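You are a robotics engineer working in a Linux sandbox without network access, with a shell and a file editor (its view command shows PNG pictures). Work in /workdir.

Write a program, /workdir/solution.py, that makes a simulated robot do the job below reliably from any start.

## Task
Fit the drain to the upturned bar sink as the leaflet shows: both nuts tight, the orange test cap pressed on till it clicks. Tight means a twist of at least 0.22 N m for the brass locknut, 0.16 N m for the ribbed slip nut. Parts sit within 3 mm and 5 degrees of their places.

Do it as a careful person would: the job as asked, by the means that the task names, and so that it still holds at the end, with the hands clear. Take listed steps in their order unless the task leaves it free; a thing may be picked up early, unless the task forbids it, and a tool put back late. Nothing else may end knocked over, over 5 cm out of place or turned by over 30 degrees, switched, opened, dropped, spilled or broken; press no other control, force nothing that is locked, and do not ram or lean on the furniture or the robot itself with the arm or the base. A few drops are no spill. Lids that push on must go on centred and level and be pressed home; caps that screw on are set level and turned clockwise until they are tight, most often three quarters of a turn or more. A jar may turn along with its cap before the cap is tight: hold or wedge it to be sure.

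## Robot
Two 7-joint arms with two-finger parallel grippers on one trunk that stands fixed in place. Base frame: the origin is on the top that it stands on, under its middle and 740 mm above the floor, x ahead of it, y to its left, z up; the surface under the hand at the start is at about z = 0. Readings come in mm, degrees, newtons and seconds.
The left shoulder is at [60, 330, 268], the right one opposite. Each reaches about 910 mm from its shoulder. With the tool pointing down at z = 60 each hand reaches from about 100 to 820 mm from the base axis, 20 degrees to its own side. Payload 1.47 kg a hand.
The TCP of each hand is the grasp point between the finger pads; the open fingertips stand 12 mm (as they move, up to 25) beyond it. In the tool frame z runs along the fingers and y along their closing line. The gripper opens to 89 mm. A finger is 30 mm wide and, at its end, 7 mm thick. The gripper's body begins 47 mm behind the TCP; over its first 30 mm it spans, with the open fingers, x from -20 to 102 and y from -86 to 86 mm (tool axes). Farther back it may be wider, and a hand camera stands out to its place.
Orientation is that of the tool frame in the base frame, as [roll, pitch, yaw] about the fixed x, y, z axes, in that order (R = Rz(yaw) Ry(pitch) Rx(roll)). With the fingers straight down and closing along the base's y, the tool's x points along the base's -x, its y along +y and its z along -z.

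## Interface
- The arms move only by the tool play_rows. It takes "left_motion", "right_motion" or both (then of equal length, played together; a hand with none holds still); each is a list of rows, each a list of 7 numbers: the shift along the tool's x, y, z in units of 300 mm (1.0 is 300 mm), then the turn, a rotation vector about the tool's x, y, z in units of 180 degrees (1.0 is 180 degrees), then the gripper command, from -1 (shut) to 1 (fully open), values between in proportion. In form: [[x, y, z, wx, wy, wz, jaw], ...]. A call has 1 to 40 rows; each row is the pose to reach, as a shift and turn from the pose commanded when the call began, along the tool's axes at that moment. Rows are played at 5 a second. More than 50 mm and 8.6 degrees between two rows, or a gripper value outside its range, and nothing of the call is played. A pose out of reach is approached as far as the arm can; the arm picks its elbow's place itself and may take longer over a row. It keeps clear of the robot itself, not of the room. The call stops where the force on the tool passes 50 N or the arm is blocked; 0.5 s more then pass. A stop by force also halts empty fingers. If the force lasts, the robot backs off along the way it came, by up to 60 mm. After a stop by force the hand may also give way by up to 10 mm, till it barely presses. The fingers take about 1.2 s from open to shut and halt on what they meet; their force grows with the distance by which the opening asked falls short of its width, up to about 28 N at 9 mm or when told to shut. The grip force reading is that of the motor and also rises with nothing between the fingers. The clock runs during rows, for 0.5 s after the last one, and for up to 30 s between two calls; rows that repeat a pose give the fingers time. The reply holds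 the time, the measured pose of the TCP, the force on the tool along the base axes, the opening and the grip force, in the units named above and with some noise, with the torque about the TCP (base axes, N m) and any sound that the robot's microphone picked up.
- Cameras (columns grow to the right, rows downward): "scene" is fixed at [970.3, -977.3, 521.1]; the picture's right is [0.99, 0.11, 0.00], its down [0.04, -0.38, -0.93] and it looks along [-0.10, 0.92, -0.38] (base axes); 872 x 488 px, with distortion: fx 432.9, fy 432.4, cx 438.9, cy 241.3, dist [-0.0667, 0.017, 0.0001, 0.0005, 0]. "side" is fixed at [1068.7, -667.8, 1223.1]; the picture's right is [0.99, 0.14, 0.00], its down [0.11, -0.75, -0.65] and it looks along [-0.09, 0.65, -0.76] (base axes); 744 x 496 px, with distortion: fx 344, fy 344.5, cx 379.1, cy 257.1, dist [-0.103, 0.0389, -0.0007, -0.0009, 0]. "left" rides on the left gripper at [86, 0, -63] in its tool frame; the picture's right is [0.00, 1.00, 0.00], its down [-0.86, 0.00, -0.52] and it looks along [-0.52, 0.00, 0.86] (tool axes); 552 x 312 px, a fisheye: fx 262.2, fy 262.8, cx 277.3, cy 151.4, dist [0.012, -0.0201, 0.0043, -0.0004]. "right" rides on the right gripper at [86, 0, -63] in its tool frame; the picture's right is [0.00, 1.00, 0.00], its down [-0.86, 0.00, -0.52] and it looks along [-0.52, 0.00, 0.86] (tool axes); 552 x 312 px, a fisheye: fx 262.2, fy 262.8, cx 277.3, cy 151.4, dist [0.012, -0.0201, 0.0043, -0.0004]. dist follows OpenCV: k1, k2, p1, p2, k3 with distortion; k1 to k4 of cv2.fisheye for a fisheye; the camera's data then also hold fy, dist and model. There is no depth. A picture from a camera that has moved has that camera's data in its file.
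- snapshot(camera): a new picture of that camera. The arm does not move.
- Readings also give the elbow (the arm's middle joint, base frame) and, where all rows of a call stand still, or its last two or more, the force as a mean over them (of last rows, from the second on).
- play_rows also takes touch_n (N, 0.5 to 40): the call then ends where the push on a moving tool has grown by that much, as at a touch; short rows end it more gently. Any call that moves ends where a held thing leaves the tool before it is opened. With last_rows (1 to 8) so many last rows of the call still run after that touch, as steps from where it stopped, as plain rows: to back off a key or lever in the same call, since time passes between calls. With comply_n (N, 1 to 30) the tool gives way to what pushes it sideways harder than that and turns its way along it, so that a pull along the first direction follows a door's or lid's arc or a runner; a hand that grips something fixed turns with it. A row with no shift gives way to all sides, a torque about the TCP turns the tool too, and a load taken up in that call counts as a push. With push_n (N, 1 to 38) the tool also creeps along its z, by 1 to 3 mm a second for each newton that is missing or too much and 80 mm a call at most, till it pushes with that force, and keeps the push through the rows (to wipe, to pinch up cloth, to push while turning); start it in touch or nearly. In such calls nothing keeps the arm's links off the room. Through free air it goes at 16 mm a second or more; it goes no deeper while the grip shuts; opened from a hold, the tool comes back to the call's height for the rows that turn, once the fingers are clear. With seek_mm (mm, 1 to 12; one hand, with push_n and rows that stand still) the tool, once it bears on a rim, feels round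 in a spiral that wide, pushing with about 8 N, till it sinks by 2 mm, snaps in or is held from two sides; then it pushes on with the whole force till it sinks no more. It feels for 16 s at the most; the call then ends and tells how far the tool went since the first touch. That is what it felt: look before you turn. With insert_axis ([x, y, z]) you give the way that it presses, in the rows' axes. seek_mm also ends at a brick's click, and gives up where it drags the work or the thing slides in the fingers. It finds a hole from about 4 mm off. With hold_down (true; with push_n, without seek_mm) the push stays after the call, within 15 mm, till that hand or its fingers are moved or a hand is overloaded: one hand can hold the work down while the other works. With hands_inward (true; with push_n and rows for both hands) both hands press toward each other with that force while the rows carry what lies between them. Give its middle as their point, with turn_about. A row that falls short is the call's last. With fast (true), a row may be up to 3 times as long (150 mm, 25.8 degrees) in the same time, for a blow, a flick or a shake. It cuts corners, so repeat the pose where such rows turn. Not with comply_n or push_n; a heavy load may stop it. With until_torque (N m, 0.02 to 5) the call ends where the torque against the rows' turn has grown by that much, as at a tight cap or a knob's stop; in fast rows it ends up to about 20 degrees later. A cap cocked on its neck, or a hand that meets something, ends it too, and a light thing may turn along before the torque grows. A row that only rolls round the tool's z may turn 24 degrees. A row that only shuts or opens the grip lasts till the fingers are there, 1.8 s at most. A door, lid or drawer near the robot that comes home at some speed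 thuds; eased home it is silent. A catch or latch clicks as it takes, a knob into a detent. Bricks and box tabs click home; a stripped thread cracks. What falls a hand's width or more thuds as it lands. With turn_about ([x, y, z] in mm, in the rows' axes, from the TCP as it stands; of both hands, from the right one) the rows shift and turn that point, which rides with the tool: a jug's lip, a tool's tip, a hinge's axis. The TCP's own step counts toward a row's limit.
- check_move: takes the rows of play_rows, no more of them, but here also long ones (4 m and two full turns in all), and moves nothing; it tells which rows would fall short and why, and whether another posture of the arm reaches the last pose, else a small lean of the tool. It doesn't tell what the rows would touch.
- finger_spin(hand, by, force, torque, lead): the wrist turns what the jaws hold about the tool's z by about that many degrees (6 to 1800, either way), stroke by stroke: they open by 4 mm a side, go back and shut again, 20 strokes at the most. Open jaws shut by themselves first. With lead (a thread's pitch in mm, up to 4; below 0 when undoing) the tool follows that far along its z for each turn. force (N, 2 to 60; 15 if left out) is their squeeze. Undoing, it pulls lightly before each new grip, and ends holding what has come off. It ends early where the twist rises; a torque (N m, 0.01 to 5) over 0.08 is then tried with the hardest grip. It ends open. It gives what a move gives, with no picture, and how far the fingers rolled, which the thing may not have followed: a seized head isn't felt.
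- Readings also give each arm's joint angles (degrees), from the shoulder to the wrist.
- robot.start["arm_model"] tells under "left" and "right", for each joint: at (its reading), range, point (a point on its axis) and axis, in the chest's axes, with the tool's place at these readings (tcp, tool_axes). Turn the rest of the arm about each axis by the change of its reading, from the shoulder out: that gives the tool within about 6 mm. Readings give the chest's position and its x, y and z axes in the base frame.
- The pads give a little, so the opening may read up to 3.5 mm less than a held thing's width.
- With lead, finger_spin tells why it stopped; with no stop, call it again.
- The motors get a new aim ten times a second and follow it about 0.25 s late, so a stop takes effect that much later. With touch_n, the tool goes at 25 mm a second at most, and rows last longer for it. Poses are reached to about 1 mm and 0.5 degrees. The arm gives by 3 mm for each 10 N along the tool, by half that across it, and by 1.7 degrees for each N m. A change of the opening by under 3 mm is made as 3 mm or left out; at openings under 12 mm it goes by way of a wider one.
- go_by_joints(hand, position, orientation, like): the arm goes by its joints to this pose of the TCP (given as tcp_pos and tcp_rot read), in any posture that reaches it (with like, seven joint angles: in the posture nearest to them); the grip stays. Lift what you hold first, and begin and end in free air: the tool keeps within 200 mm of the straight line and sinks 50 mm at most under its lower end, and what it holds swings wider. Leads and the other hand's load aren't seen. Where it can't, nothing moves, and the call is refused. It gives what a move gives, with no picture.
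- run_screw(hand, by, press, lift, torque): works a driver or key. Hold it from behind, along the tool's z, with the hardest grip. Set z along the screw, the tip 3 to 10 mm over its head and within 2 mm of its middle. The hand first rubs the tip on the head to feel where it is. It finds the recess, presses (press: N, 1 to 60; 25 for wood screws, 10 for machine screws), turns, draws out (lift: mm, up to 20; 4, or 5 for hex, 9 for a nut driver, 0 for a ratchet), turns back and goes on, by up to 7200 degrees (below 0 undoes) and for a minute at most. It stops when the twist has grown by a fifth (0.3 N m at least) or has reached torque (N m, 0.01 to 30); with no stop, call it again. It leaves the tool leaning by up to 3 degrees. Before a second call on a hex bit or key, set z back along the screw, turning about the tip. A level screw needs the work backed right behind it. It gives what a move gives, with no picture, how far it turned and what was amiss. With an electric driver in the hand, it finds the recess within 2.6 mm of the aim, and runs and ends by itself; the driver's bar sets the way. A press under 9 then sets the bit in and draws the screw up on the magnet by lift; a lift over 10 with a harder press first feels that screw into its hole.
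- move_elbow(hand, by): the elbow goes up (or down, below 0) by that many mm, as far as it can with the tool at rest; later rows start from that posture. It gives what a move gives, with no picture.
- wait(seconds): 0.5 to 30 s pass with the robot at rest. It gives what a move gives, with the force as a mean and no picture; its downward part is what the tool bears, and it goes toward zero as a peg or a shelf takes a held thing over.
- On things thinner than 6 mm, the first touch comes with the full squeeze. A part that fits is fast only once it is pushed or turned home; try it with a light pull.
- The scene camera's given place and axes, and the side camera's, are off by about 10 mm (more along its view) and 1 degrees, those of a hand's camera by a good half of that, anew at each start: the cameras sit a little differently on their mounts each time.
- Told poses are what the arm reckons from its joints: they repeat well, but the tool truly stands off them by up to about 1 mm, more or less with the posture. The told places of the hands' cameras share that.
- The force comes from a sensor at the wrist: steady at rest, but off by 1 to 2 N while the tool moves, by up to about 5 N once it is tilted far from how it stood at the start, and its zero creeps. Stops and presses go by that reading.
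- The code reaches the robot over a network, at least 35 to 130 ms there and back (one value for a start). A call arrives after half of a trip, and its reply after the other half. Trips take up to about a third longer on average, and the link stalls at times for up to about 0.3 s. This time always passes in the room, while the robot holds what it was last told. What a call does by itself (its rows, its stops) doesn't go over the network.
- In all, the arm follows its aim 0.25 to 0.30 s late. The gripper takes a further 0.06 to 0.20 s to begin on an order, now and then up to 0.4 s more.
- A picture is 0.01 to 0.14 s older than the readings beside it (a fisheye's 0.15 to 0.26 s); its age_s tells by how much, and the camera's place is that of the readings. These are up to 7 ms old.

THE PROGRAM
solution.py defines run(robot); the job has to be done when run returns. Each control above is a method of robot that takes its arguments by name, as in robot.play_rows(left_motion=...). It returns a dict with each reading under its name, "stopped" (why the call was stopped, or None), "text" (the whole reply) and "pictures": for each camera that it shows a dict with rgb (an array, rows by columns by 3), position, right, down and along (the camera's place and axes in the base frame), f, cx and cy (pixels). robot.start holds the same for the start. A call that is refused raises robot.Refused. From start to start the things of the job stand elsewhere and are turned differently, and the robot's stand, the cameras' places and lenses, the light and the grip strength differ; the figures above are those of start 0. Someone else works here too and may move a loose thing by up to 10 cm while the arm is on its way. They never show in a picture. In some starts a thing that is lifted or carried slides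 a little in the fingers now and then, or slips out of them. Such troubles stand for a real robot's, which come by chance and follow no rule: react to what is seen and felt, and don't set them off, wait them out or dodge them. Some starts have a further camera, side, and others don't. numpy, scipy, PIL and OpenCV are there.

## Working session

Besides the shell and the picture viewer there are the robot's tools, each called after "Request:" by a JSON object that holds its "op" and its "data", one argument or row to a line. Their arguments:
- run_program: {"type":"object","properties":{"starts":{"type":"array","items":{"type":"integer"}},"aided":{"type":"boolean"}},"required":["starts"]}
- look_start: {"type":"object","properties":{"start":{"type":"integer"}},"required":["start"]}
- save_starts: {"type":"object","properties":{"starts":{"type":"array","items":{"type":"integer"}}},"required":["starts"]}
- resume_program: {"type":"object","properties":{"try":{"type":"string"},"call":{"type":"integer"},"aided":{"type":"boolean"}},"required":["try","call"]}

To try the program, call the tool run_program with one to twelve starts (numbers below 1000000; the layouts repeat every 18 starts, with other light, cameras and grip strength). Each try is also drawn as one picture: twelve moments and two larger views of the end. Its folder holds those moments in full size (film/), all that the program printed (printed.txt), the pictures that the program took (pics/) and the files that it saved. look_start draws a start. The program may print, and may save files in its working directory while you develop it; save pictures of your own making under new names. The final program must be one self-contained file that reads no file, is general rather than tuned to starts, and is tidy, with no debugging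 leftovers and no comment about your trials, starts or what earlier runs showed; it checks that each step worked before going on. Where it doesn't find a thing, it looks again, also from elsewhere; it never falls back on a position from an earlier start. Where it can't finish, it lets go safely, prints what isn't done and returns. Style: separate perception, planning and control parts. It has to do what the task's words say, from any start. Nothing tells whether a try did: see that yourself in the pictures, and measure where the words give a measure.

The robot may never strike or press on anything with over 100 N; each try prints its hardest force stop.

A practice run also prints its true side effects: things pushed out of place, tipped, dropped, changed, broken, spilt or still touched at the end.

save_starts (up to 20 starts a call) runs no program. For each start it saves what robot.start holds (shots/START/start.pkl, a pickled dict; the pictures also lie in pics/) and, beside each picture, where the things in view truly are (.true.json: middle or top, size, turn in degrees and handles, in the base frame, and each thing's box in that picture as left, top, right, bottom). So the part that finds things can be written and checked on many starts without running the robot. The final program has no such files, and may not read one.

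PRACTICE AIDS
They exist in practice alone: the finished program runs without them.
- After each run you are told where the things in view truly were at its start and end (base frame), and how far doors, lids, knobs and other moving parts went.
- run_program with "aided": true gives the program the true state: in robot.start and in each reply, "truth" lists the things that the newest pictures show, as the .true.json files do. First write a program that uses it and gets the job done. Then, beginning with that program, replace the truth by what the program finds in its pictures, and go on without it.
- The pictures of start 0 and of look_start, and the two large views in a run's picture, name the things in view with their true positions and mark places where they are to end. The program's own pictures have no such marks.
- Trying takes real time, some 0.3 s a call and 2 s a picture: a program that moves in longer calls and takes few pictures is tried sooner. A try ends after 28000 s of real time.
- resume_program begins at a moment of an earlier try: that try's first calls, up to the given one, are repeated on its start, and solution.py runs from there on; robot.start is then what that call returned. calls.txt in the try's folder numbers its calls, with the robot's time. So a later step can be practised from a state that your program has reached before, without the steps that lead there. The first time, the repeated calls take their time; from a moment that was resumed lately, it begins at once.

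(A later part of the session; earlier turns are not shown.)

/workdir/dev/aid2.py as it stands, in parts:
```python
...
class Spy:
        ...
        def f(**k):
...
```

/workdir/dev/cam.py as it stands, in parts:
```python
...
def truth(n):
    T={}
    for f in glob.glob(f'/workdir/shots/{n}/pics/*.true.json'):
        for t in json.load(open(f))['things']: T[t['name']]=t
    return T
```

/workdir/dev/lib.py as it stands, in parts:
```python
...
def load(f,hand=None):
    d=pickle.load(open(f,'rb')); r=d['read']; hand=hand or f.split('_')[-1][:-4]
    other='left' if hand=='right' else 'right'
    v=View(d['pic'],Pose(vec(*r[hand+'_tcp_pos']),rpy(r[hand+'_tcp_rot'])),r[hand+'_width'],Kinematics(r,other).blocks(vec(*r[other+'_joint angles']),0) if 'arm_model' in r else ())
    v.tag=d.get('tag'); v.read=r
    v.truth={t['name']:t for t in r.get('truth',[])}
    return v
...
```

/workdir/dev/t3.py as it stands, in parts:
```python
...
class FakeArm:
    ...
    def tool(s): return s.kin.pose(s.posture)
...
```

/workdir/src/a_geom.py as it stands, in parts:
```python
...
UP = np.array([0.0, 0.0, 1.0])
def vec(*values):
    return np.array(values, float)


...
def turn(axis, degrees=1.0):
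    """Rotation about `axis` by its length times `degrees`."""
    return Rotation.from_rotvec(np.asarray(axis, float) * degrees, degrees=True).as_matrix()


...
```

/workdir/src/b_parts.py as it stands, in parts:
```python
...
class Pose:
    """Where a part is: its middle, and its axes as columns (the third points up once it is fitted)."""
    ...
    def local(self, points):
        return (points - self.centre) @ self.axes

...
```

```bash
cd /workdir; cat src/f_grasp.py src/g_arm.py src/h_mover.py; cat dev/aid2.py dev/lib.py dev/x8.py dev/x5lib.py
```

```text
PRE_OPEN = 15.0
STANDOFFS = (115.0, 50.0)


def floor_under(part, pose):
    """Height that the fingertips may go down to beside a part; the rings' rails stand 12 mm over their board."""
    lowest = part.shape.lowest(pose)
    return min((0.0, 9.0, 21.0, BOWL_TOP), key=lambda level: abs(level - lowest)) if abs(lowest - 21) > 5 else 9.0


def grasp_pose(part, pose, axes):
    """Tool pose that holds the part with this orientation, and how far the fingertips then reach past its band."""
    band = pose.place(vec(0, 0, part.band))
    corner = 15.0 * abs(axes[2, 0]) + (part.width / 2 + 7) * abs(axes[2, 1])
    overlap = min(part.overlap[0], (band[2] - corner - floor_under(part, pose) - 1.0) / -axes[2, 2])
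    return Pose(band - axes[:, 2] * (fingertip(part.squeeze or part.width) - overlap), axes), overlap


def grasp_orientations(part, pose, across):
    """Tool orientations whose closing line is square to the part's axis, each with what it costs.

    `across` is the bearing at which the fingers had best close, if there is one.
    """
    if pose.tilt > 60:
        side = unit(np.cross(UP, pose.axis))
        for lean, cost in ((50, 0), (58, 3), (42, 4), (68, 8)):
            down = turn(side, -lean) @ -pose.axis
            yield np.column_stack([np.cross(side, down), side, down]), cost
        return
    own_yaw = bearing(pose.axes[:, 0])
    if part.shape.flats:
        yaws = own_yaw + 22.5 + np.arange(0, 360, 45)
    else:
        yaws = np.arange(0, 360, 15) + (across or 0.0)
    for yaw, lean in itertools.product(yaws, (0, 12, -12, 24, -24, 36, -36)):
        closing = unit(np.cross(-pose.axis, heading(yaw)))
        axes = np.column_stack([np.cross(closing, -pose.axis), closing, -pose.axis]) @ turn((0, lean, 0))
        askew = 0.0 if across is None else abs(wrap(yaw - 90 - across, 180))
        if axes[2, 2] < -0.72 and askew < 25:
            yield axes, 0.9 * abs(lean) + 0.3 * askew + 40 * abs(closing[2])


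def grasp_options(cell, part, pose, across=None):
    blocks, options = cell.work_blocks(but=part), []
    for axes, cost in grasp_orientations(part, pose, across):
        tool, overlap = grasp_pose(part, pose, axes)
        poses = [tool.drawn_back(distance) for distance in STANDOFFS] + [tool]
        gap = min(hand_gap(at, part.width + PRE_OPEN, blocks) for at in (poses[1], tool.drawn_back(25), tool))
        if overlap >= part.overlap[1] and gap > 2:
            options.append(Option(cost + max(15 - gap, 0), poses))
    return options


def tool_holding(held, centre, yaw):
    """Tool pose that puts a part, held at `held` in the tool frame, upright at `centre`."""
    upright = held.axis
    side = unit(np.cross(upright, vec(1, 0, 0)))
    axes = turn(UP, yaw) @ np.array([np.cross(side, upright), side, upright])
    return Pose(centre - axes @ held.centre, axes)


CAMERA_PLACE, CAMERA_AXIS = vec(86, 0, -63), unit(vec(-0.52, 0, 0.86))


def leaning(yaw, lean):
    """Tool orientation with the camera on the side `yaw`, and the fingers tipped towards that side by `lean`."""
    return pointing_down(yaw) @ turn((0, lean, 0))


def view_options(target, distance, yaw, lean, freedom=30):
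    """Tool poses from which the hand's camera has the target in the middle, as near to the given view as may be."""
    options = []
    for turned, tipped, nearer in itertools.product(range(-freedom, freedom + 1, 15), (0, -12, 12, 24), (0, 0.12)):
        axes = leaning(yaw + turned, lean + tipped)
        tool = Pose(target - axes @ (CAMERA_PLACE + distance * (1 - nearer) * CAMERA_AXIS), axes)
        options.append(Option(0.3 * abs(turned) + 0.5 * abs(tipped) + 60 * nearer, [tool]))
    return options


class Arm:
    """Control of one arm. It keeps the last readings and the pose that was last commanded."""

    def __init__(self, robot, readings, name):
        self.robot, self.readings, self.name = robot, readings, name
        self.kin = Kinematics(readings, name)
        self.aim, self.asked_opening = self.tool, self.opening
        self.mount = None
        self.heard = ""

    def reading(self, key):
        return np.array(self.readings[f"{self.name}_{key}"], float)

    @property
    def tool(self):
        return Pose(self.reading("tcp_pos"), Rotation.from_euler("xyz", self.reading("tcp_rot"), degrees=True).as_matrix())

    @property
    def posture(self):
        return self.reading("joint angles")

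    @property
    def opening(self):
        return float(self.reading("width"))

    def call(self, control, **arguments):
        reply = getattr(self.robot, control)(**arguments)
        self.readings.update(reply)
        self.heard = reply["text"]
        return reply["stopped"]

    def play(self, poses, **options):
        """Lead the tool through the poses, one a row. Returns why it stopped early, or None."""
        jaw = float(np.clip(self.asked_opening / 44.4 - 1, -1, 1))
        for first in range(0, len(poses), 40):
            steps = [pose.within(self.aim) for pose in poses[first:first + 40]]
            rows = [[*map(float, step.centre / 300), *map(float, turn_between(np.eye(3), step.axes) / 180), jaw] for step in steps]
            stopped = self.call("play_rows", **{f"{self.name}_motion": rows}, **options)
            self.aim = self.tool if stopped or "push_n" in options or "out of reach" in self.heard else poses[first:first + 40][-1]
            if stopped:
                return stopped
        return None

    def move(self, goal, step=25.0, **options):
        return self.play(poses_between(self.aim, goal, step, 8.0), **options)

    def settle(self, goal):
        """Move there, and work off what the arm falls short by."""
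        self.move(goal)
        for _ in range(4):
            miss = np.concatenate([goal.centre - self.tool.centre, turn_between(self.tool.axes, goal.axes)])
            if np.linalg.norm(miss[:3]) < 0.35:
                break
            self.move(self.aim.nudged(0.8 * miss))

    def grip(self, opening):
        self.asked_opening = opening
        self.play([self.aim])

    def go_by_joints(self, posture):
        goal = self.kin.pose(posture)
        angles = Rotation.from_matrix(goal.axes).as_euler("xyz", degrees=True)
        stopped = self.call("go_by_joints", hand=self.name, position=goal.centre.tolist(), orientation=angles.tolist(),
                            like=posture.tolist())
        self.aim = self.tool if stopped else goal
        return stopped

    def look(self):
        """A picture from the hand's camera, once the arm is at rest."""
        self.call("wait", seconds=0.5)
        view = View(self.robot.snapshot(camera=self.name)["pictures"][self.name], self.tool, self.opening)
        return view if self.mount is None else view.remount(self.mount)


class Mover:
    """Carries out plans: whole-arm journeys, and short straight moves that are checked beforehand."""

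    def __init__(self, planner, refused):
        self.planner, self.cell, self.refused = planner, planner.cell, refused

    def start(self, options, arms, leaflet=True):
        """Bring one of the arms to the first pose of the best option that works out; returns that plan."""
        for plan in self.planner.choose(options, arms, leaflet)[:4]:
            self.make_room(plan)
            if self.travel(plan.arm, plan.posture) and self.is_clear(plan.arm, plan.option.poses, leaflet):
                return plan
        raise Setback("no safe way there was found")

    def is_clear(self, arm, poses, leaflet=True):
        blocks, posture = self.planner.blocks_for(arm, leaflet), arm.posture[None]
        now = arm.kin.clearance(posture, blocks, fingers=False)[0]
        return self.planner.gaps_along(arm, posture, [arm.tool, *poses], blocks)[0] > min(6.0, now - 2.0)

    def move(self, arm, goal, leaflet=True, **options):
        if not self.is_clear(arm, [goal], leaflet):
            raise Setback("the arm would come too near to something")
        return arm.move(goal, **options)

    def travel(self, arm, posture):
        """Go by joints along a planned route; it is planned anew where the arm strays from it."""
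        for _ in range(3):
            route = self.planner.route(arm, posture)
            if route is None:
                return False
            if all(self.follow_leg(arm, waypoint) for waypoint in route):
                return True
        return False

    def follow_leg(self, arm, waypoint):
        start = arm.posture
        count = int(np.abs(waypoint - start)[:6].max() / 40) + 1
        for posture in np.linspace(start, waypoint, count + 1)[1:]:
            try:
                stopped = arm.go_by_joints(posture)
            except self.refused:
                return False
            if stopped:
                raise Setback("the arm met something on its way")
            if np.abs(arm.posture - posture).max() > 12:
                return False
        return True

    def make_room(self, plan):
        """Send the other arm to rest if it is near where this plan leads."""
        for other in self.planner.arms:
            if other is not plan.arm:
                blocks = other.kin.blocks(other.posture)
                near = min(np.linalg.norm(pose.centre - other.tool.centre) for pose in plan.option.poses) < 250
                way = plan.arm.kin.clearance(joint_line(plan.arm.posture, plan.posture), blocks).min()
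                if near or way < 35 or self.planner.gaps_along(plan.arm, plan.posture[None], plan.option.poses, blocks)[0] < 35:
                    self.rest(other, plan.arm.kin.blocks(plan.posture))

    def rest(self, arm, keep_off=()):
        """Put an arm away to its own side."""
        side = np.sign(arm.kin.shoulder[1])
        blocks = self.cell.room_blocks() + self.cell.leaflet_blocks() + list(keep_off)
        plans = []
        for angle, reach in itertools.product((30, 10, 50, -10, -25), (480, 560)):
            tool = Pose(at_height(arm.kin.shoulder + reach * heading(side * angle), 300), pointing_down(side * angle))
            plans += filter(None, [self.planner.rate(arm, Option(0.2 * abs(angle - 30), [tool]), blocks)])
        return any(self.travel(arm, plan.posture) for plan in sorted(plans, key=lambda plan: plan.cost)[:3])


import pickle,time
np.set_printoptions(precision=1,suppress=True,linewidth=200)
DY={s:50*(s in(2,12,13,14,16)) for s in range(18)}
NAMES={'rubber gasket':GASKET,'friction ring':FRICTION_RING,'brass locknut':LOCKNUT,'tailpiece washer':WASHER,'flanged tailpiece':TAILPIECE,'ribbed slip nut':SLIP_NUT,'test cap':CAP}
def true_cell(T,s):
    c=Cell(); L=T['leaflet']; S=T['upturned bar sink']
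    c.leaflet=Pose(at_height(L['centre'],0),turn(UP,L['yaw']-90)); c.sink=Pose(at_height(S['centre'],140),turn(UP,S['yaw']))
    o,a=(vec(1040,330,0),-45) if s in(4,17) else (vec(700,658+DY[s],0),0)
    c.bench=Pose(o,turn(UP,a))
    for n,p in NAMES.items():
        if n in T:
            t=T[n]; po=Pose(vec(*t['centre']),turn(UP,t['yaw'])@turn((t['tilt'],0,0)))
            if gap_xy(po.centre,c.sink.centre)<10: c.fitted[p]=po
            else: c.loose[p]=po
    return c
class Spy:
    """logs pictures with readings"""
    def __init__(s,robot): s.r=robot; s.Refused=robot.Refused; s.start=robot.start; s.last=dict(robot.start); s.n=0; s.T={t['name']:t for t in robot.start.get('truth',[])}; s.tag=''
    def __getattr__(s,name):
        def f(**k):
            try: r=getattr(s.r,name)(**k)
            except s.Refused as e: print('   REFUSED',name,str(e)[:300]); raise
            s.last.update(r); s.T.update({t['name']:t for t in r.get('truth',[]) or []})
            if name=='snapshot':
                s.n+=1; cam=k['camera']
                pickle.dump({'pic':r['pictures'][cam],'tag':s.tag,'read':{a:b for a,b in s.last.items() if a!='pictures'}},open(f'p_{s.n:03d}_{cam}.pkl','wb'))
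            else:
                ex=[l[:150] for l in r['text'].split('\n') if not l.startswith(('left_','right_','chest','time','taken')) and 'joints allow' not in l and 'so far' not in l and 'as much as was asked' not in l and 'amount asked' not in l]
                if ex: print('   text',name,r['time'],ex)
            return r
        return f
def state(a,tag=''):
    print(tag,a.readings['time'],a.tool.centre,a.reading('tcp_rot'),'F',a.reading('ft_force'),'T',a.readings[a.name+'_wrist_torque'],'w',a.opening,a.reading('finger_force'))
ARM={'arm_model': {'left': {'at': [19.26, -46.81, 11.0, 140.93, 8.01, 85.59, -153.64], 'range': [[-175.0, 175.0], [-116.0, 118.0], [-175.0, 175.0], [-3.0, 181.0], [-175.0, 175.0], [-95.0, 178.0], [-175.0, 175.0]], 'point': [[60.0, 330.0, 0.0], [60.0, 330.0, 0.0], [-141.7, 400.5, 200.6], [-111.7, 379.4, 238.1], [195.4, 216.3, 287.1], [195.4, 216.3, 287.1], [263.3, 182.9, 189.9]], 'axis': [[0.0, 0.0, -1.0], [0.3299, 0.944, 0.0], [0.6883, -0.2405, -0.6844], [0.4471, 0.8836, 0.1392], [-0.8944, 0.44, 0.0802], [0.4414, 0.8973, 0.0002], [0.0029, -0.0017, 1.0]], 'slides': [False, False, False, False, False, False, False], 'tcp': [262.9, 183.1, 40.1], 'tool_axes': [[-1.0, -0.003, 0.0029], [-0.003, 1.0, 0.0017], [-0.0029, 0.0017, -1.0]]}, 'right': {'at': [37.29, -8.2, 3.52, 108.95, 0.53, 79.24, -139.29], 'range': [[-175.0, 175.0], [-116.0, 118.0], [-175.0, 175.0], [-3.0, 181.0], [-175.0, 175.0], [-95.0, 178.0], [-175.0, 175.0]], 'point': [[60.0, -330.0, 0.0], [60.0, -330.0, 0.0], [26.8, -355.3, 290.0], [66.1, -321.3, 297.5], [331.7, -92.0, 309.7], [331.7, -92.0, 309.7], [389.4, -42.5, 212.7]], 'axis': [[0.0, 0.0, 1.0], [-0.6059, 0.7955, 0.0], [-0.1135, -0.0864, 0.9898], [-0.6531, 0.7572, -0.0088], [0.745, 0.6404, -0.1868], [-0.6518, 0.7584, 0.0003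], [-0.0002, 0.0002, -1.0]], 'slides': [False, False, False, False, False, False, False], 'tcp': [389.3, -42.4, 62.9], 'tool_axes': [[-1.0, 0.0005, 0.0002], [0.0005, 1.0, 0.0002], [-0.0002, 0.0002, -1.0]]}}}
import sys,pickle,glob,json,time
sys.path.insert(0,'/workdir/dev')
for f in sorted(glob.glob('/workdir/src/[a-y]_*.py')): exec(compile(open(f).read(),f,'exec'))
from cam import start,truth
np.set_printoptions(precision=2,suppress=True,linewidth=200)
def rpy(r): return Rotation.from_euler('xyz', r, degrees=True).as_matrix()
def load(f,hand=None):
    d=pickle.load(open(f,'rb')); r=d['read']; hand=hand or f.split('_')[-1][:-4]
    other='left' if hand=='right' else 'right'
    v=View(d['pic'],Pose(vec(*r[hand+'_tcp_pos']),rpy(r[hand+'_tcp_rot'])),r[hand+'_width'],Kinematics(r,other).blocks(vec(*r[other+'_joint angles']),0) if 'arm_model' in r else ())
    v.tag=d.get('tag'); v.read=r
    v.truth={t['name']:t for t in r.get('truth',[])}
    return v
def draw(view,items,size=150,scale=3,at=None,text=None):
    c=view.project(items[0][1].centre if at is None else at).round().astype(int); h=size//2
    im=cv2.copyMakeBorder(view.image.astype(np.uint8),400,400,400,400,0)[c[1]+400-h:c[1]+400+h,c[0]+400-h:c[0]+400+h]
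    im=cv2.resize(im,None,fx=scale,fy=scale,interpolation=cv2.INTER_CUBIC)
    for k,(sh,po) in enumerate(items):
        o=Outline(sh,po,view,[it for j,it in enumerate(items) if j!=k])
        for p,ou in zip(o.pixels,o.outer):
            q=(p-c+h+0.5)*scale-0.5; cv2.circle(im,tuple(int(round(x*4)) for x in q),4,(0,255,0) if ou else (0,255,255),-1,cv2.LINE_AA,2)
    im=im[::-1,::-1].copy()
    if text: cv2.putText(im,text,(3,12),0,0.42,(255,255,0),1)
    return im
def sheet(ims,cols,out='/workdir/pics/m.png'):
    ims=list(ims)
    while len(ims)%cols: ims.append(ims[0]*0)
    cv2.imwrite(out,np.vstack([np.hstack(ims[i:i+cols]) for i in range(0,len(ims),cols)])[...,::-1])
def fit_profile(make,vals,items,its=5,others=()):
    """items: list of (pose,views,slack); fits profile values jointly with the poses"""
    vals=np.array(vals,float); items=[list(i) for i in items]
    for it in range(its):
        sh=make(*vals); rows=[];rhs=[];W=[]; n=len(vals); N=n+6*len(items); P=np.zeros(N); P[:n]=0.3
        for k,I in enumerate(items):
            I[0]=fit(sh,I[0],I[1],I[2],others,reaches=(2,1.5)); P[n+6*k:n+6*k+6]=np.array(I[2],float)**-2
            for v in I[1]:
                o=Outline(sh,I[0],v,others)
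                if len(o.points)<9: continue
                off,w=o.nearest_edges(2 if it<2 else 1.5); J=np.zeros((len(off),N))
                r=np.hypot(o.points[:,0],o.points[:,1]); 
                rr=r.copy()
                if sh.flats: rr=np.minimum(r,sh.radius)
                d=np.abs(rr[:,None]-sh.profile[:,0])*100+np.abs(o.points[:,2,None]-sh.profile[:,1]); vi=d.argmin(1); onv=d.min(1)<0.01
                for a in range(n):
                    dp=(make(*(vals+0.05*np.eye(n)[a])).profile-sh.profile)[vi]; dp[~onv,1]=0
                    q=o.points+np.column_stack([o.points[:,:2]/r[:,None]*dp[:,:1],dp[:,1]])
                    J[:,a]=np.sum((v.project(I[0].place(q))-o.pixels)*o.normals,1)/0.05
                for a in range(6): J[:,n+6*k+a]=np.sum((v.project(I[0].nudged(0.05*np.eye(6)[a]).place(o.points))-o.pixels)*o.normals,1)/0.05
                rows.append(J);rhs.append(off);W.append(w/(1+(off/0.7)**2)**2)
        J=np.vstack(rows);y=np.concatenate(rhs);w=np.concatenate(W)
        x=np.linalg.solve(J.T*w@J+np.diag(P),J.T@(w*y)); vals+=x[:n]
        for k,I in enumerate(items): I[0]=I[0].nudged(x[n+6*k:n+6*k+6])
    return vals,[I[0] for I in items]

def run(robot):
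    spy=Spy(robot); readings=dict(robot.start); cell=Cell()
    right,left=Arm(spy,readings,'right'),Arm(spy,readings,'left')
    planner=Planner(cell,[right,left]); mover=Mover(planner,robot.Refused); mover.make_room=lambda p:None
    def view(a,*k):
        t=time.process_time(); p=mover.start(view_options(*k),[a]); a.look(); print(k,'cost %.0f %.0f'%(p.cost,p.option.cost),a.tool.centre,a.posture,'%.1f'%(time.process_time()-t))
    view(right,vec(400,0,0),640,90,31,15)
    view(right,vec(480,-20,0),640,0,31,15)
    S=at_height(spy.T['upturned bar sink']['centre'],140); L=spy.T['leaflet']
    cell.leaflet=Pose(at_height(L['centre'],0),turn(UP,L['yaw']-90)); cell.sink=Pose(S,turn(UP,spy.T['upturned bar sink']['yaw']))
    for k in ((300,0,24),(190,-70,0),(190,20,0),(190,110,12)): view(right,S,*k)


def setup(robot,passed=True):
    global spy,cell,right,left,planner,mover
    spy=Spy(robot); readings=dict(robot.start); readings.update(ARM)
    readings.update(spy.wait(seconds=0.5)); spy.snapshot(camera='side'); spy.snapshot(camera='scene')
    spy.T.setdefault('leaflet',{'centre':[199,-36,133],'yaw':90}); cell=true_cell(spy.T,0); cell.rail_passed=passed
    right,left=Arm(spy,readings,'right'),Arm(spy,readings,'left')
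    right.mount=vec(-5.2,1.2,-8.0,0.05,0.08,0.03); left.mount=vec(4.1,-5.2,-6.9,-0.13,0.28,0.02)
    planner=Planner(cell,[right,left]); mover=Mover(planner,robot.Refused)
def tr(*names):
    spy.snapshot(camera='side')
    for n in names: t=spy.T[n]; print('   truth',n,t['centre'],t['yaw'],t['tilt'])
def pick(part,name,yaw=0):
    pose=cell.loose[part]
    opts=[o for o in grasp_options(cell,part,pose) if abs(wrap(bearing(o.poses[0].axes[:,0])-yaw))<50]
    plan=mover.start(opts,[left]); a=plan.arm; state(a,'above'); print(a.posture)
    a.grip(part.width+PRE_OPEN); a.look()
    a.settle(plan.option.poses[1]); state(a,'near'); a.look()
    print(a.move(plan.option.poses[2],touch_n=5)); state(a,'down'); a.look()
    a.grip(0); state(a,'shut'); a.look(); tr(name)
    held=Pose(vec(*spy.T[name]['centre'])).within(a.tool); print('held',held.centre)
    a.move(a.aim.raised(60)); state(a,'lift'); a.look(); tr(name)
    a.move(a.aim.raised(100)); del cell.loose[part]
    return held

def wrench(S,z,yaw,lean=-38,overlap=8):
    axes=pointing_down(yaw)@turn((0,lean,0))
    return Pose(at_height(S,z)-axes[:,2]*(fingertip(50)-overlap),axes)
```

View /workdir/start0/pics/000_scene.png

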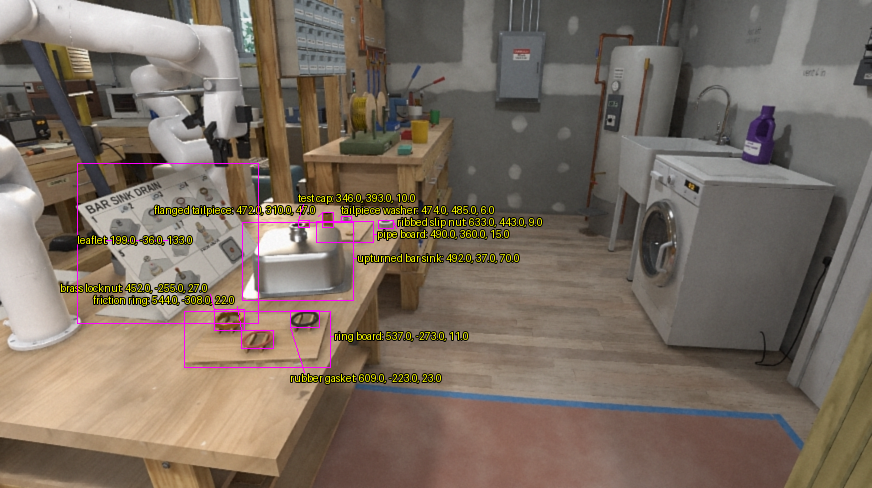

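```bash
cd /workdir; cat dev/f4.py dev/f5.py dev/mp.py dev/t3.py dev/t4.py; ls runs; ls runs/021_start1
```

```text
exec(open('/workdir/dev/lib.py').read()); exec(open('/workdir/dev/aid2.py').read())
np.set_printoptions(precision=1,suppress=True,linewidth=200)
ims=[]
for s in map(int,sys.argv[1:]):
    V=[load(f'runs/021_start{s}/p_00{i}_right.pkl') for i in range(1,7)]; c=true_cell(truth(s),s); t=time.time()
    sk,ss=find_sink(V[:2],vec(450,0,0)); t1=time.time()-t
    mount,sink=calibrate(V,sk); t2=time.time()-t
    lf,ls=find_leaflet(V[:2]); bn,bs=find_bench(V[:2],lf)
    f=lambda p,q,per=360:'%s %.1f'%((p.centre-q.centre)[:2],wrap(bearing(p.axes[:,0])-bearing(q.axes[:,0]),per))
    print(s,'sink %.2f'%ss,f(sk,c.sink,90),'cal',(sink.centre-c.sink.centre)[:2],mount,'ag',np.array([Outline(SPIGOT,sink,v).agreement()*100 for v in V]).astype(int),'| leaf %.2f'%ls,f(lf,c.leaflet),'| bench %.2f'%bs,f(bn,c.bench),'%.0f %.0f %.0fs'%(t1,t2,time.time()-t))
    pickle.dump((mount,sink,lf,bn),open(f'/tmp/cal{s}.pkl','wb'))
    for v in V[:2]:
        im=v.image.astype(np.uint8).copy()
        for sh,p in ((LEAFLET,lf),(BENCH,bn),(SINK_RIM,sink.raised(-140))):
            for q in Outline(sh,p,v).pixels: cv2.circle(im,tuple(int(round(x*4)) for x in q),3,(0,255,0),-1,cv2.LINE_AA,2)
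        ims.append(im)
sheet(ims[:6],3,'/workdir/pics/m%s.png'%sys.argv[1])
exec(open('/workdir/dev/lib.py').read()); exec(open('/workdir/dev/aid2.py').read())
np.set_printoptions(precision=0,suppress=True,linewidth=200)
for s in map(int,sys.argv[1:]):
    mount,sink,lf,bn=pickle.load(open(f'/tmp/cal{s}.pkl','rb')); c=true_cell(truth(s),s)
    V=[load(f'runs/021_start{s}/p_00{i}_right.pkl').remount(mount) for i in (1,2)]
    bn,bs=find_bench(V,lf); cell=Cell(bn,lf,sink); t=time.time(); v=V[1]; tone=wood_tone(v); out=[]
    for p in PARTS:
        S=sight_loose(p,v,cell,tone); tr=c.loose[p]
        good=[x for x in S if gap_xy(x.pose.centre,tr.centre)<20]; bad=[x.score for x in S if gap_xy(x.pose.centre,tr.centre)>=20]
        out.append('%s %s/%s'%(p.name[-4:],'%.2f(%d,%d)'%(good[0].score,gap_xy(good[0].pose.centre,tr.centre),good[0].pose.tilt-tr.tilt) if good else '----','%.2f'%bad[0] if bad else '-'))
    print(s,bn.centre[:2],'%.1f %.2f'%(bearing(bn.axes[:,0]),bs),' '.join(out),'%.0fs'%(time.time()-t))
import glob,pickle,cv2,numpy as np,sys
run,hand=sys.argv[1:3]; sel=list(map(int,sys.argv[3:]))
fs=sorted(glob.glob(f'/workdir/runs/{run}*/p_*_{hand}.pkl'))
ims=[cv2.putText(pickle.load(open(fs[i],'rb'))['pic']['rgb'][:,80:472].copy(),fs[i].split('p_')[-1][:3],(5,20),0,0.6,(255,255,0),2) for i in sel]
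while len(ims)%4: ims.append(ims[0]*0)
cv2.imwrite('/workdir/pics/m.png',np.vstack([np.hstack(ims[i:i+4]) for i in range(0,len(ims),4)])[...,::-1])
exec(open('/workdir/dev/lib.py').read()); exec(open('/workdir/dev/aid2.py').read())
class FakeArm:
    def __init__(s,st,h): s.name=h; s.kin=Kinematics(st,h); s.posture=vec(*st[h+'_joint angles'])
    @property
    def tool(s): return s.kin.pose(s.posture)
if __name__=='__main__':
  for s in map(int,sys.argv[1:]):
    st=start(s); T=truth(s); c=true_cell(T,s); arms=[FakeArm(st,h) for h in('right','left')]; P=Planner(c,arms); c.rail_passed=True
    if s not in(4,17): arms[1].posture=vec(-130,-10,120,110,10,65,0)
    for part,po in c.loose.items():
        t=time.time(); ac=T['rubber gasket']['yaw']-90 if part in PARTS[:3] else None
        o=grasp_options(c,part,po,ac); t1=time.time()-t; pl=P.choose(o,arms)
        if pl: p=pl[0]; print(s,part.name.ljust(17),len(o),'%.1fs %.1fs'%(t1,time.time()-t),p.arm.name,'cost %.0f/%.0f'%(p.cost,p.option.cost),'lean %.0f'%(180-p.option.poses[0].tilt),p.posture.round().astype(int))
        else: print(s,part.name,len(o),'NONE %.1f'%(time.time()-t))
exec(open('/workdir/dev/t3.py').read().split("if __name__")[0])
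for s in map(int,sys.argv[1:]):
    st=start(s); T=truth(s); c=true_cell(T,s); L=FakeArm(st,'left'); R=FakeArm(st,'right'); k=L.kin
    wall=k.clearance(L.posture[None],[c.rail(300)])[0]
    if wall>0: print(s,'not hooked',wall); continue
    q=L.posture; via=np.array([q,[min(q[0],0),-58,0,120,0,70,q[6]*0.8],[-72,-70,0,103,0,64,q[6]*0.4],[-105,-67,15,102,0,62,q[6]*0.2],[-110,-40,70,105,10,62,0],[-125,-22,120,105,15,60,0]])
    home=c.leaflet
    for sh in range(0,150,10):
        c.leaflet=Pose(home.place(vec(0,-sh,0)),home.axes)
        if k.clearance(evenly_spaced(via,80),c.leaflet_blocks()).min()>12: break
    B=c.room_blocks()+c.leaflet_blocks()+c.air_blocks()[:3]
    g0=k.gaps(evenly_spaced(via,150),B).min(0)
    t=time.time(); r=widen(k,via,B); G=k.gaps(evenly_spaced(r[::2],150)[10:],B)
    print(s,'shift',sh,'before',g0.round().astype(int),'after',G.min(0).round().astype(int),'%.1fs'%(time.time()-t))
    if s==0: print(r[::2].round().astype(int)); print(k.clearance(r[::2],B))
002_start0
003_start0
004_start0
005_start0
006_start0
007_start0
008_start0
009_start0
010_start0
011_start0
012_start0
013_start0
014_start0
015_start0
016_start0
017_start0
018_start0
019_start0
020_start0
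021_start1
021_start10
021_start11
021_start12
021_start13
021_start15
021_start16
021_start17
021_start2
021_start4
021_start5
021_start7
calls.txt
film
film.png
p_001_right.pkl
p_002_right.pkl
p_003_right.pkl
p_004_right.pkl
p_005_right.pkl
p_006_right.pkl
pics
printed.txt
solution.py
```

```bash
cd /workdir; cat dev/x7.py; echo -----; cat dev/x6.py | head -60; echo ----; tail -40 runs/014_start0/solution.py | cut -c1-220
```

```text
def run(robot):
    setup(robot); S=vec(491.7,33.3,0); cell.loose.pop(SLIP_NUT,None); cell.fitted[TAILPIECE]=Pose(at_height(S,180)); left.asked_opening=0
    t0=left.tool; piv=Pose(at_height(S,140))
    def at(a,dz): return t0.within(piv).carried_by(piv.nudged(vec(0,0,dz,0,0,-a)))
    left.move(at(0,-2)); state(left,'press')
    for a in range(4,33,4):
        left.play([at(a-2,-2),at(a,-2)]); state(left,'turn %d'%a); left.call('wait',seconds=0.5); print('     rest',left.reading('wrist_torque')*10)
        if a%8==0: tr('ribbed slip nut','upturned bar sink')
    left.move(at(22,0)); left.grip(64); tr('ribbed slip nut','upturned bar sink')
    left.move(left.aim.drawn_back(70)); left.move(left.aim.drawn_back(40).raised(90))
    held=pick(CAP,'test cap'); S=vec(*spy.T['flanged tailpiece']['centre'])
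    opts=[Option(abs(y)*0.05,[tool_holding(held,at_height(S,z),y) for z in (280,240,210)]) for y in range(-90,91,30)]
    plan=mover.start(opts,[left]); state(left,'over'); print(left.posture); left.look()
    left.settle(plan.option.poses[1]); state(left,'near'); left.look()
    print(left.move(plan.option.poses[2].raised(-3),touch_n=4)); state(left,'down'); left.look(); tr('test cap')
    for i in range(16):
        r=left.move(left.aim.raised(-1.5)); state(left,'push'); tr('test cap')
        if r or left.reading('ft_force')[2]>42: break
    left.look()
-----

def wrench(S,z,yaw,lean=-38,overlap=8):
    axes=pointing_down(yaw)@turn((0,lean,0))
    return Pose(at_height(S,z)-axes[:,2]*(fingertip(50)-overlap),axes)
def run(robot):
    setup(robot); S=vec(491.3,35,0); cell.loose.pop(SLIP_NUT,None); cell.fitted[TAILPIECE]=Pose(at_height(S,180))
    left.grip(64); tr('ribbed slip nut'); left.look(); left.move(left.aim.raised(150)); left.look()
    z=spy.T['ribbed slip nut']['centre'][2]
    opts=[]
    for y0 in range(-180,180,20):
        for span in (60,90,120):
            ps=[wrench(S,z,y0).drawn_back(110).raised(60),wrench(S,z,y0).drawn_back(60)]+[wrench(S,z,y0-a) for a in range(0,span+1,15)]
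            o=Option(-span*0.2,ps); o.y0,o.span=y0,span; opts.append(o)
    for a in (left,right):
        for p in planner.choose(opts,[a])[:3]: print(a.name,p.cost,p.option.y0,p.option.span,p.posture)
    plan=mover.start(opts,[left]); o=plan.option; y0=o.y0
    left.move(o.poses[1]); left.look(); print(left.move(o.poses[2],touch_n=6)); state(left,'in'); left.look()
    for k in range(14):
        left.grip(0); state(left,'shut')
        n=o.span//6
        r=left.play([wrench(S,z-2.1*a/360,y0-a) for a in np.linspace(0,o.span,n+1)[1:]],until_torque=0.15); state(left,'turned'); print(r,left.posture)
        left.look(); tr('ribbed slip nut','flanged tailpiece','upturned bar sink')
        if r: break
        left.grip(60); z-=2.1*o.span/360
        left.play([wrench(S,z,y0-a) for a in np.linspace(o.span,0,o.span//8+2)[1:]])
----
        s.T.update({t['name']:t for t in r.get('truth',[])})
        return pic
    def wait(s,h,tag,t=0.6):
        s.call('wait',seconds=t); s.state(h,tag)
    def goq(s,h,q):
        p,R=s.K[h].pose(q)
        r=s.call('go_by_joints',hand=h,position=p.tolist(),orientation=to_rpy(R).tolist(),like=q.tolist())
        
    def travel(s,h,p,R,B,then=()):
        k=s.K[h]; o='left' if h=='right' else 'right'; B=B+s.K[o].blocks(s.q(o)); Q=k.postures_for(np.array(p,float),R)
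        c=k.clearance(Q,B); E=Q; B2=[b for b in B if b.half[0]<1000 and abs(b.centre[2]-157.5)>1 and b.centre[2]!=50]
        for pp,RR in then:
            tr,good=k.follow(E,np.array(pp,float),RR); E=tr[-1]
            c=np.where(good,np.minimum(c,k.clearance(tr.reshape(-1,7),B2).reshape(len(tr),-1).min(axis=0)),-99)
        score=np.minimum(c,30)*5-np.abs(Q-s.q(h))[:,:6].max(axis=1)*0.3-np.abs(Q[:,4])*.3
        for i in np.argsort(-score)[:4]:
            for m in (25,15,8):
                route=find_route(k,s.q(h),Q[i],B,m,600)
                if route: break
            if route: break
        print('travel',h,p,'clear',c[i],'margin',m,len(route))
        for w in route:
            a=s.q(h); n=int(np.abs(w-a)[:6].max()/45)+1
            for t in range(1,n+1): s.goq(h,a+(w-a)*t/n)
def run(robot):
    b=Bot(robot); T=b.T; h='right'; S=vec(492,37,0)
    def roll(deg,dz,**k):
        n=int(np.ceil(abs(deg)/k.pop('per',22.5)))
        return b.call('play_rows',**{h+'_motion':[[0,0,dz*(i+1)/n/300,0,0,deg*(i+1)/n/180,b.jaw[h]] for i in range(n)]},**k)
    def tz(tag):
        v=[robot.wait(seconds=0.5)[h+'_wrist_torque'][2] for _ in range(6)]; b.snap(h)
        print(tag,v,'nut',b.T['brass locknut']['yaw'],'sink',b.T['upturned bar sink']['yaw'],b.last[h+'_tcp_rot'][2],b.last[h+'_ft_force'])
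    b.jaw[h]=72/44.4-1
    roll(-180,0)
    r=b.call('finger_spin',hand=h,by=720,force=20,torque=0.32,lead=2.1); b.state(h,'spin'); print(r['text'][-400:]); tz('after spin')
    b.jaw[h]=72/44.4-1
    print(b.q(h))
    roll(-90,0); b.grip(h,0); tz('grip')
    for i in range(7):
        r=roll(3,0.0,push_n=12); tz('more')
```

```bash
cd /workdir; cut -c1-200 runs/014_start0/printed.txt | tail -45; cut -c1-200 runs/020_start0/printed.txt | tail -32
```

```text
   stopped: the twist at the wrist rose to the torque asked for
   text: ['fingers rolled: 342.0', 'strokes: 5', 'stopped: the twist at the wrist rose to the torque asked for']
spin 181.5 [491.8, 35.7, 127.7] [-180.0, 0.0, 54.9] F [0.3, -0.4, -0.1] T [0.06, 0.02, 0.0] w 72.0 0.1
force: [0.11, -0.34, 0.04]
right_wrist_torque: [0.06, 0.02, 0.0]
right_width: 72.0
right_finger_force: 0.1
right_joint angles: [27.3, 24.8, 14.9, 102.0, -7.6, 54.2, -9.6]
right_elbow: [203.9, -240.9, 512.9]
chest position: [-0.0, -0.2, 267.9]
chest axes: [[1.0, 0.0, 0.0], [0.0, 1.0, 0.0], [0.0, 0.0, 1.0]]
fingers rolled: 342.0
strokes: 5
stopped: the twist at the wrist rose to the torque asked for
after spin [0.0, 0.0, 0.0, 0.0, 0.0, 0.0] nut 76.0 sink -74.0 54.9 [0.3, -0.4, -0.1]
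[ 27.3  24.8  14.9 102.   -7.6  54.2  -9.6]
grip [0.0, -0.1, -0.03, -0.08, 0.06, -0.1] nut 77.0 sink -74.0 144.4 [1.1, -1.5, 0.2]
more [0.22, 0.12, 0.13, 0.06, 0.03, 0.09] nut 75.0 sink -74.0 142.7 [-2.6, -3.1, 5.1]
more [0.22, 0.2, 0.19, 0.13, 0.11, 0.08] nut 72.0 sink -74.0 139.8 [-2.6, -2.0, 9.2]
more [0.4, 0.13, 0.11, 0.16, 0.13, 0.12] nut 69.0 sink -74.0 137.1 [-2.6, -3.1, 9.9]
more [0.32, 0.22, 0.18, 0.23, 0.01, 0.07] nut 66.0 sink -74.0 134.3 [-0.2, -0.3, 9.4]
more [0.53, 0.19, 0.13, 0.3, 0.01, -0.06] nut 63.0 sink -75.0 131.5 [-4.0, -3.2, 12.1]
more [0.43, 0.21, 0.27, 0.29, 0.22, 0.04] nut 60.0 sink -75.0 128.5 [0.2, -0.7, 10.5]
more [0.29, 0.18, 0.34, 0.27, 0.2, -0.05] nut 57.0 sink -75.0 125.7 [1.2, 0.0, 10.5]
   truth test cap [491.0, 33.0, 213.0] 167.0 0
push 591.0 [500.1  33.6 231.4] [-179.9   24.2   -0.1] F [-0.5  0.7  5.9] T [0.07, 0.02, 0.01] w 38.9 26.8
   truth test cap [491.0, 33.0, 213.0] 167.0 0
push 592.0 [500.   33.5 231.3] [-180.    24.    -0.1] F [0.2 0.8 7.4] T [0.09, 0.02, 0.0] w 38.9 26.5
   truth test cap [491.0, 33.0, 213.0] 167.0 0
push 593.1 [500.1  33.5 231.3] [-180.    24.    -0.1] F [-0.3  1.  10.7] T [0.11, 0.06, 0.01] w 38.9 27.1
   truth test cap [491.0, 33.0, 213.0] 167.0 0
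push 594.1 [500.2  33.5 231.2] [-180.    24.1   -0.2] F [-0.9  1.2 12.6] T [0.13, 0.09, -0.02] w 38.9 27.3
   truth test cap [491.0, 33.0, 213.0] 167.0 0
push 595.1 [500.4  33.3 231.1] [179.9  24.1  -0.2] F [-1.7  1.7 16. ] T [0.12, 0.14, -0.02] w 38.9 27.3
   truth test cap [492.0, 33.0, 212.0] 167.0 0
   text play_rows 596.1 ['heard: snap']
push 596.1 [500.6  33.8 230.2] [-179.9   24.1   -0.1] F [-1.9  2.3 16.5] T [0.22, 0.2, -0.03] w 38.9 27.8
   truth test cap [492.0, 33.0, 212.0] 167.0 0
push 597.1 [500.9  33.8 230.1] [-180.    24.1   -0.2] F [-2.5  2.2 19.7] T [0.24, 0.23, -0.03] w 38.9 26.4
   truth test cap [492.0, 33.0, 212.0] 167.0 0
push 598.1 [500.9  33.8 230.1] [-180.    23.9   -0.2] F [-1.8  2.3 21.2] T [0.23, 0.2, -0.04] w 38.9 27.0
   truth test cap [492.0, 33.0, 212.0] 167.0 0
push 599.1 [501.1  33.7 230. ] [179.9  23.9  -0.2] F [-2.6  2.6 24.4] T [0.23, 0.19, -0.01] w 38.9 26.7
   truth test cap [492.0, 33.0, 211.0] 167.0 0
push 600.1 [501.6  33.6 229.5] [179.9  23.8  -0.2] F [-2.9  2.7 25.6] T [0.23, 0.25, 0.0] w 38.9 26.8
   truth test cap [492.0, 33.0, 211.0] 166.0 0
push 601.1 [501.4  33.6 223.6] [179.8  23.9  -0.2] F [-0.1  1.4 18.1] T [0.12, 0.15, 0.0] w 38.4 27.2
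   truth test cap [492.0, 33.0, 212.0] 165.0 0
push 602.1 [501.4  33.6 223.6] [179.8  24.   -0.2] F [-1.   1.7 21. ] T [0.13, 0.21, -0.02] w 38.4 27.1
   truth test cap [492.0, 33.0, 211.0] 165.0 0
push 603.1 [501.5  33.6 223.6] [179.8  24.   -0.3] F [-2.   2.1 24.3] T [0.17, 0.31, -0.02] w 38.4 26.5
   truth test cap [492.0, 33.0, 211.0] 165.0 0
push 604.2 [501.3  33.6 223.6] [179.8  23.9  -0.2] F [-0.7  2.1 25.9] T [0.17, 0.29, -0.03] w 38.4 26.7
   truth test cap [492.0, 33.0, 211.0] 165.0 0
push 605.2 [501.7  33.6 216.9] [179.8  24.   -0.2] F [-0.7  1.5 17.5] T [0.13, 0.19, -0.03] w 38.4 26.6
   truth test cap [492.0, 33.0, 212.0] 165.0 0
```

```bash
cd /workdir; cat > /tmp/a.py <<'E'
exec(open('/workdir/dev/lib.py').read()); exec(open('/workdir/dev/aid2.py').read())
for s in range(18):
    T=truth(s); B=T['ring board']; f=Pose(vec(*B['centre']),turn(UP,B['yaw']))
    print(s,B['centre'],B['yaw'],B['size'],[f.local(vec(*T[n]['centre']))[:2].round() for n in ('rubber gasket','friction ring','brass locknut')],[T[n]['yaw']-B['yaw'] for n in ('rubber gasket','friction ring','brass locknut')])
E
python /tmp/a.py; python dev/mp.py 010 right 0 1 2 3 4 5 6 7
```

```text
0 [537.0, -273.0, 11.0] 101.0 [170.0, 250.0, 21.0] [array([ 35., -80.]), array([-36.,  -0.]), array([34., 80.])] [0.0, 0.0, 0.0]Traceback (most recent call last):
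  File "/tmp/a.py", line 3, in <module>
    T=truth(s); B=T['ring board']; f=Pose(vec(*B['centre']),turn(UP,B['yaw']))
                  ~^^^^^^^^^^^^^^
KeyError: 'ring board'
```

View /workdir/pics/m.png

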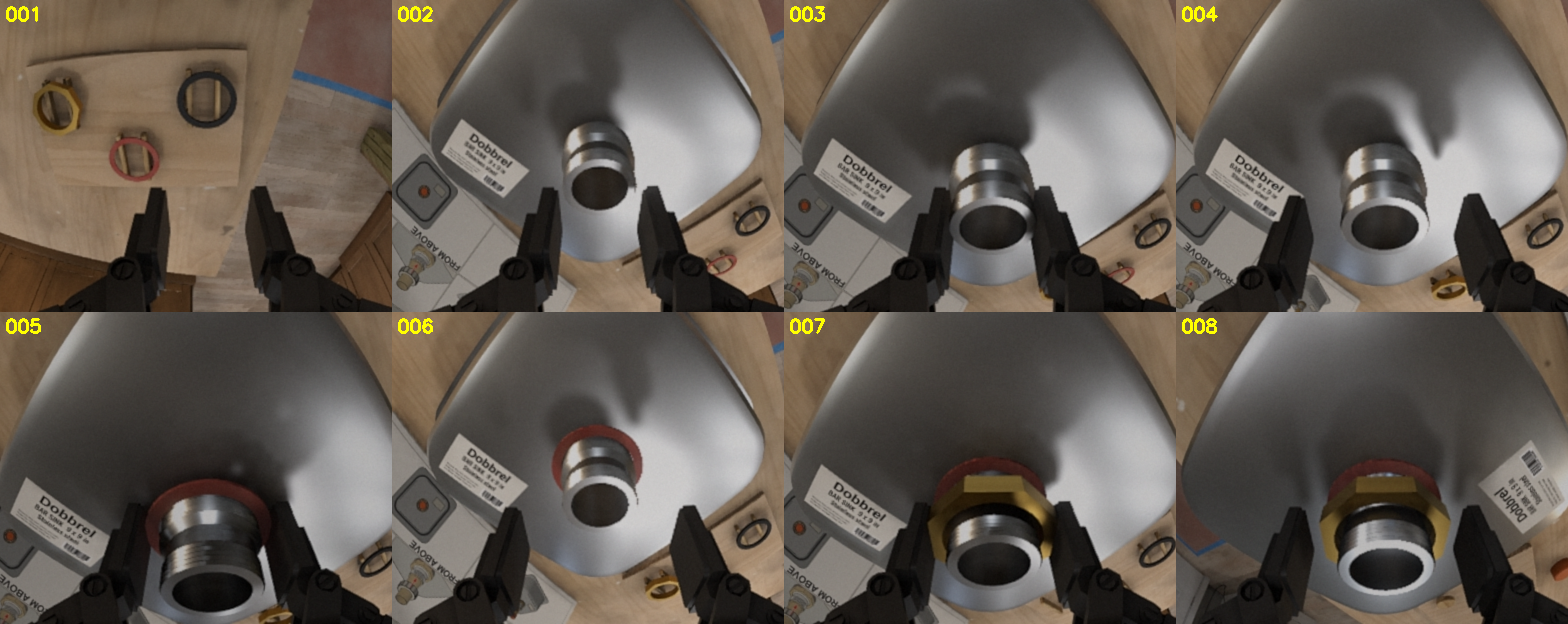

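```bash
cd /workdir; cat > /tmp/a.py <<'E'
exec(open('/workdir/dev/lib.py').read()); exec(open('/workdir/dev/aid2.py').read())
for s in range(18):
    T=truth(s); B=T['rubber gasket']; f=Pose(vec(*B['centre']),turn(UP,B['yaw']))
    print(s,B['centre'],B['yaw'],[f.local(vec(*T[n]['centre']))[:2].round() for n in ('friction ring','brass locknut')],[T[n]['yaw']-B['yaw'] for n in ('friction ring','brass locknut')], [(n.split()[-1],T[n]['centre'],T[n]['tilt']) for n in ('tailpiece washer','flanged tailpiece','ribbed slip nut','test cap')])
import glob
for run in ('017','018','019','020','004','010','011','012','013'):
    fs=sorted(glob.glob(f'runs/{run}_start0/p_*_left.pkl')+glob.glob(f'runs/{run}_start0/p_*_right.pkl'))
    out=[]
    for f in fs:
        try: v=load(f); out.append((f[-13:-4],int(v.tool.centre[2]),int(v.opening)))
        except Exception as e: out.append(str(e)[:30])
    print(run,' '.join('%s:%d,%d'%(o[0].strip('_p')[:3],o[1],o[2]) if type(o) is tuple else o for o in out))
E
python /tmp/a.py | sed 's/\.0//g; s/array//g'
```

```text
0 [609, -223, 23] 101 [([-71.,  80.]), ([ -1., 160.])] [0, 0] [('washer', [474, 485, 6], 0), ('tailpiece', [472, 310, 47], 0), ('nut', [633, 443, 9], 0), ('cap', [346, 393, 10], 0)]
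1 [583, -278, 23] 88 [([-69.,  81.]), ([  1., 160.])] [0, 0] [('washer', [584, 227, 8], 8), ('tailpiece', [318, 363, 17], 92), ('nut', [610, 446, 9], 0), ('cap', [543, 315, 19], 0)]
2 [604, -173, 23] 96 [([-70.,  80.]), ([ -0., 160.])] [0, 0] [('washer', [373, 339, 6], 0), ('tailpiece', [350, 439, 38], 0), ('nut', [554, 548, 9], 0), ('cap', [634, 412, 10], 0)]
3 [543, -245, 23] 107 [([-70.,  79.]), ([ -0., 160.])] [0, 0] [('washer', [400, 307, 6], 0), ('tailpiece', [510, 258, 17], 92), ('nut', [367, 418, 9], 0), ('cap', [618, 353, 16], 18)]
4 [280, -229, 23] 45 [([-69.,  81.]), ([  1., 160.])] [0, 0] [('washer', [680, 70, 6], 0), ('tailpiece', [476, 290, 17], 92), ('nut', [718, 267, 15], 15), ('cap', [588, 177, 19], 0)]
5 [559, -258, 23] 82 [([-71.,  79.]), ([ -1., 159.])] [0, 0] [('washer', [386, 319, 11], 28), ('tailpiece', [549, 218, 17], 92), ('nut', [635, 463, 9], 0), ('cap', [467, 263, 16], 18)]
6 [589, -205, 23] 98 [([-70.,  81.]), ([  0., 160.])] [0, 0] [('washer', [503, 228, 6], 0), ('tailpiece', [557, 467, 38], 0), ('nut', [350, 413, 9], 0), ('cap', [528, 395, 19], 0)]
7 [569, -235, 23] 101 [([-71.,  80.]), ([ -1., 160.])] [0, 0] [('washer', [349, 229, 6], 0), ('tailpiece', [426, 484, 17], 92), ('nut', [606, 267, 13], 11), ('cap', [632, 356, 10], 0)]
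8 [569, -175, 23] 87 [([-69.,  79.]), ([  2., 159.])] [0, 0] [('washer', [496, 395, 15], 0), ('tailpiece', [350, 403, 17], 92), ('nut', [349, 297, 9], 0), ('cap', [632, 344, 10], 0)]
9 [579, -245, 23] 108 [([-70.,  79.]), ([ -1., 160.])] [0, 0] [('washer', [624, 468, 6], 0), ('tailpiece', [393, 527, 17], 92), ('nut', [529, 482, 18], 0), ('cap', [494, 262, 10], 0)]
10 [590, -233, 23] 103 [([-70.,  80.]), ([  0., 160.])] [0, 0] [('washer', [376, 274, 6], 0), ('tailpiece', [419, 507, 18], 92), ('nut', [623, 234, 9], 0), ('cap', [554, 492, 10], 0)]
11 [629, -254, 23] 90 [([-71.,  79.]), ([ -1., 160.])] [0, 0] [('washer', [543, 307, 15], 0), ('tailpiece', [440, 341, 47], 0), ('nut', [533, 378, 18], 0), ('cap', [364, 303, 16], 18)]
12 [623, -174, 23] 87 [([-70.,  80.]), ([ -0., 160.])] [0, 0] [('washer', [402, 423, 15], 0), ('tailpiece', [627, 347, 38], 0), ('nut', [481, 550, 14], 14), ('cap', [406, 276, 10], 0)]
13 [618, -266, 23] 77 [([-70.,  79.]), ([ -0., 160.])] [0, 0] [('washer', [621, 299, 17], 6), ('tailpiece', [370, 237, 38], 0), ('nut', [388, 424, 9], 0), ('cap', [634, 405, 19], 0)]
14 [604, -225, 23] 86 [([-70.,  80.]), ([  1., 160.])] [0, 0] [('washer', [349, 469, 6], 0), ('tailpiece', [439, 374, 47], 0), ('nut', [631, 447, 9], 0), ('cap', [484, 522, 10], 0)]
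15 [600, -233, 23] 95 [([-70.,  79.]), ([ -0., 160.])] [0, 0] [('washer', [626, 371, 6], 0), ('tailpiece', [627, 492, 38], 0), ('nut', [492, 491, 9], 0), ('cap', [370, 394, 19], 0)]
16 [615, -184, 23] 91 [([-71.,  79.]), ([ -1., 159.])] [0, 0] [('washer', [523, 548, 6], 0), ('tailpiece', [531, 281, 38], 0), ('nut', [629, 502, 9], 0), ('cap', [368, 297, 10], 0)]
17 [331, -248, 23] 31 [([-70.,  79.]), ([ -1., 160.])] [0, 0] [('washer', [674, 416, 11], 27), ('tailpiece', [702, 100, 38], 0), ('nut', [588, 155, 9], 0), ('cap', [714, 367, 19], 0)]
017 004:141,52 005:76,52 006:26,52 007:26,37 009:86,37
018 003:280,37 004:185,37 005:164,37 007:164,54 009:223,54 010:283,54 012:189,46 013:125,46 014:76,46 015:76,31 017:136,31 019:309,31 020:230,31 021:210,31 023:210,54 025:270,54 026:300,54 028:140,64 029:76,64 030:26,64 031:26,50 033:86,50 035:297,50 036:253,50 037:170,50
019 004:170,63 005:320,63 006:208,63 007:160,63 008:160,50 010:159,50 012:158,50 014:157,50 016:156,50 018:156,50 020:155,50 022:154,50 024:154,50 026:153,50 028:152,50 030:151,50
020 008:133,54 009:74,54 010:28,54 011:28,38 013:88,38 015:298,38 016:258,38 017:231,38 035:217,38
004 001:230,88 002:164,88 003:230,88 004:164,88 005:229,88 006:164,88 007:180,88 008:59,88 009:60,88 010:60,88 011:59,88 012:60,88 013:60,88 014:284,88 015:269,88 016:245,88 017:230,88 018:232,88 019:233,88 020:233,88 021:231,88
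010 001:199,39 002:179,39 003:149,39 004:149,72 005:121,59 006:175,72 007:136,57 008:133,71 009:131,71 010:129,72
011 001:58,40 002:200,40 003:175,40 004:159,40 005:159,71
012 001:176,59 002:125,59 003:175,72 004:175,57 005:136,57 006:130,72 007:189,71 008:200,71
013 001:128,57 002:128,57
```

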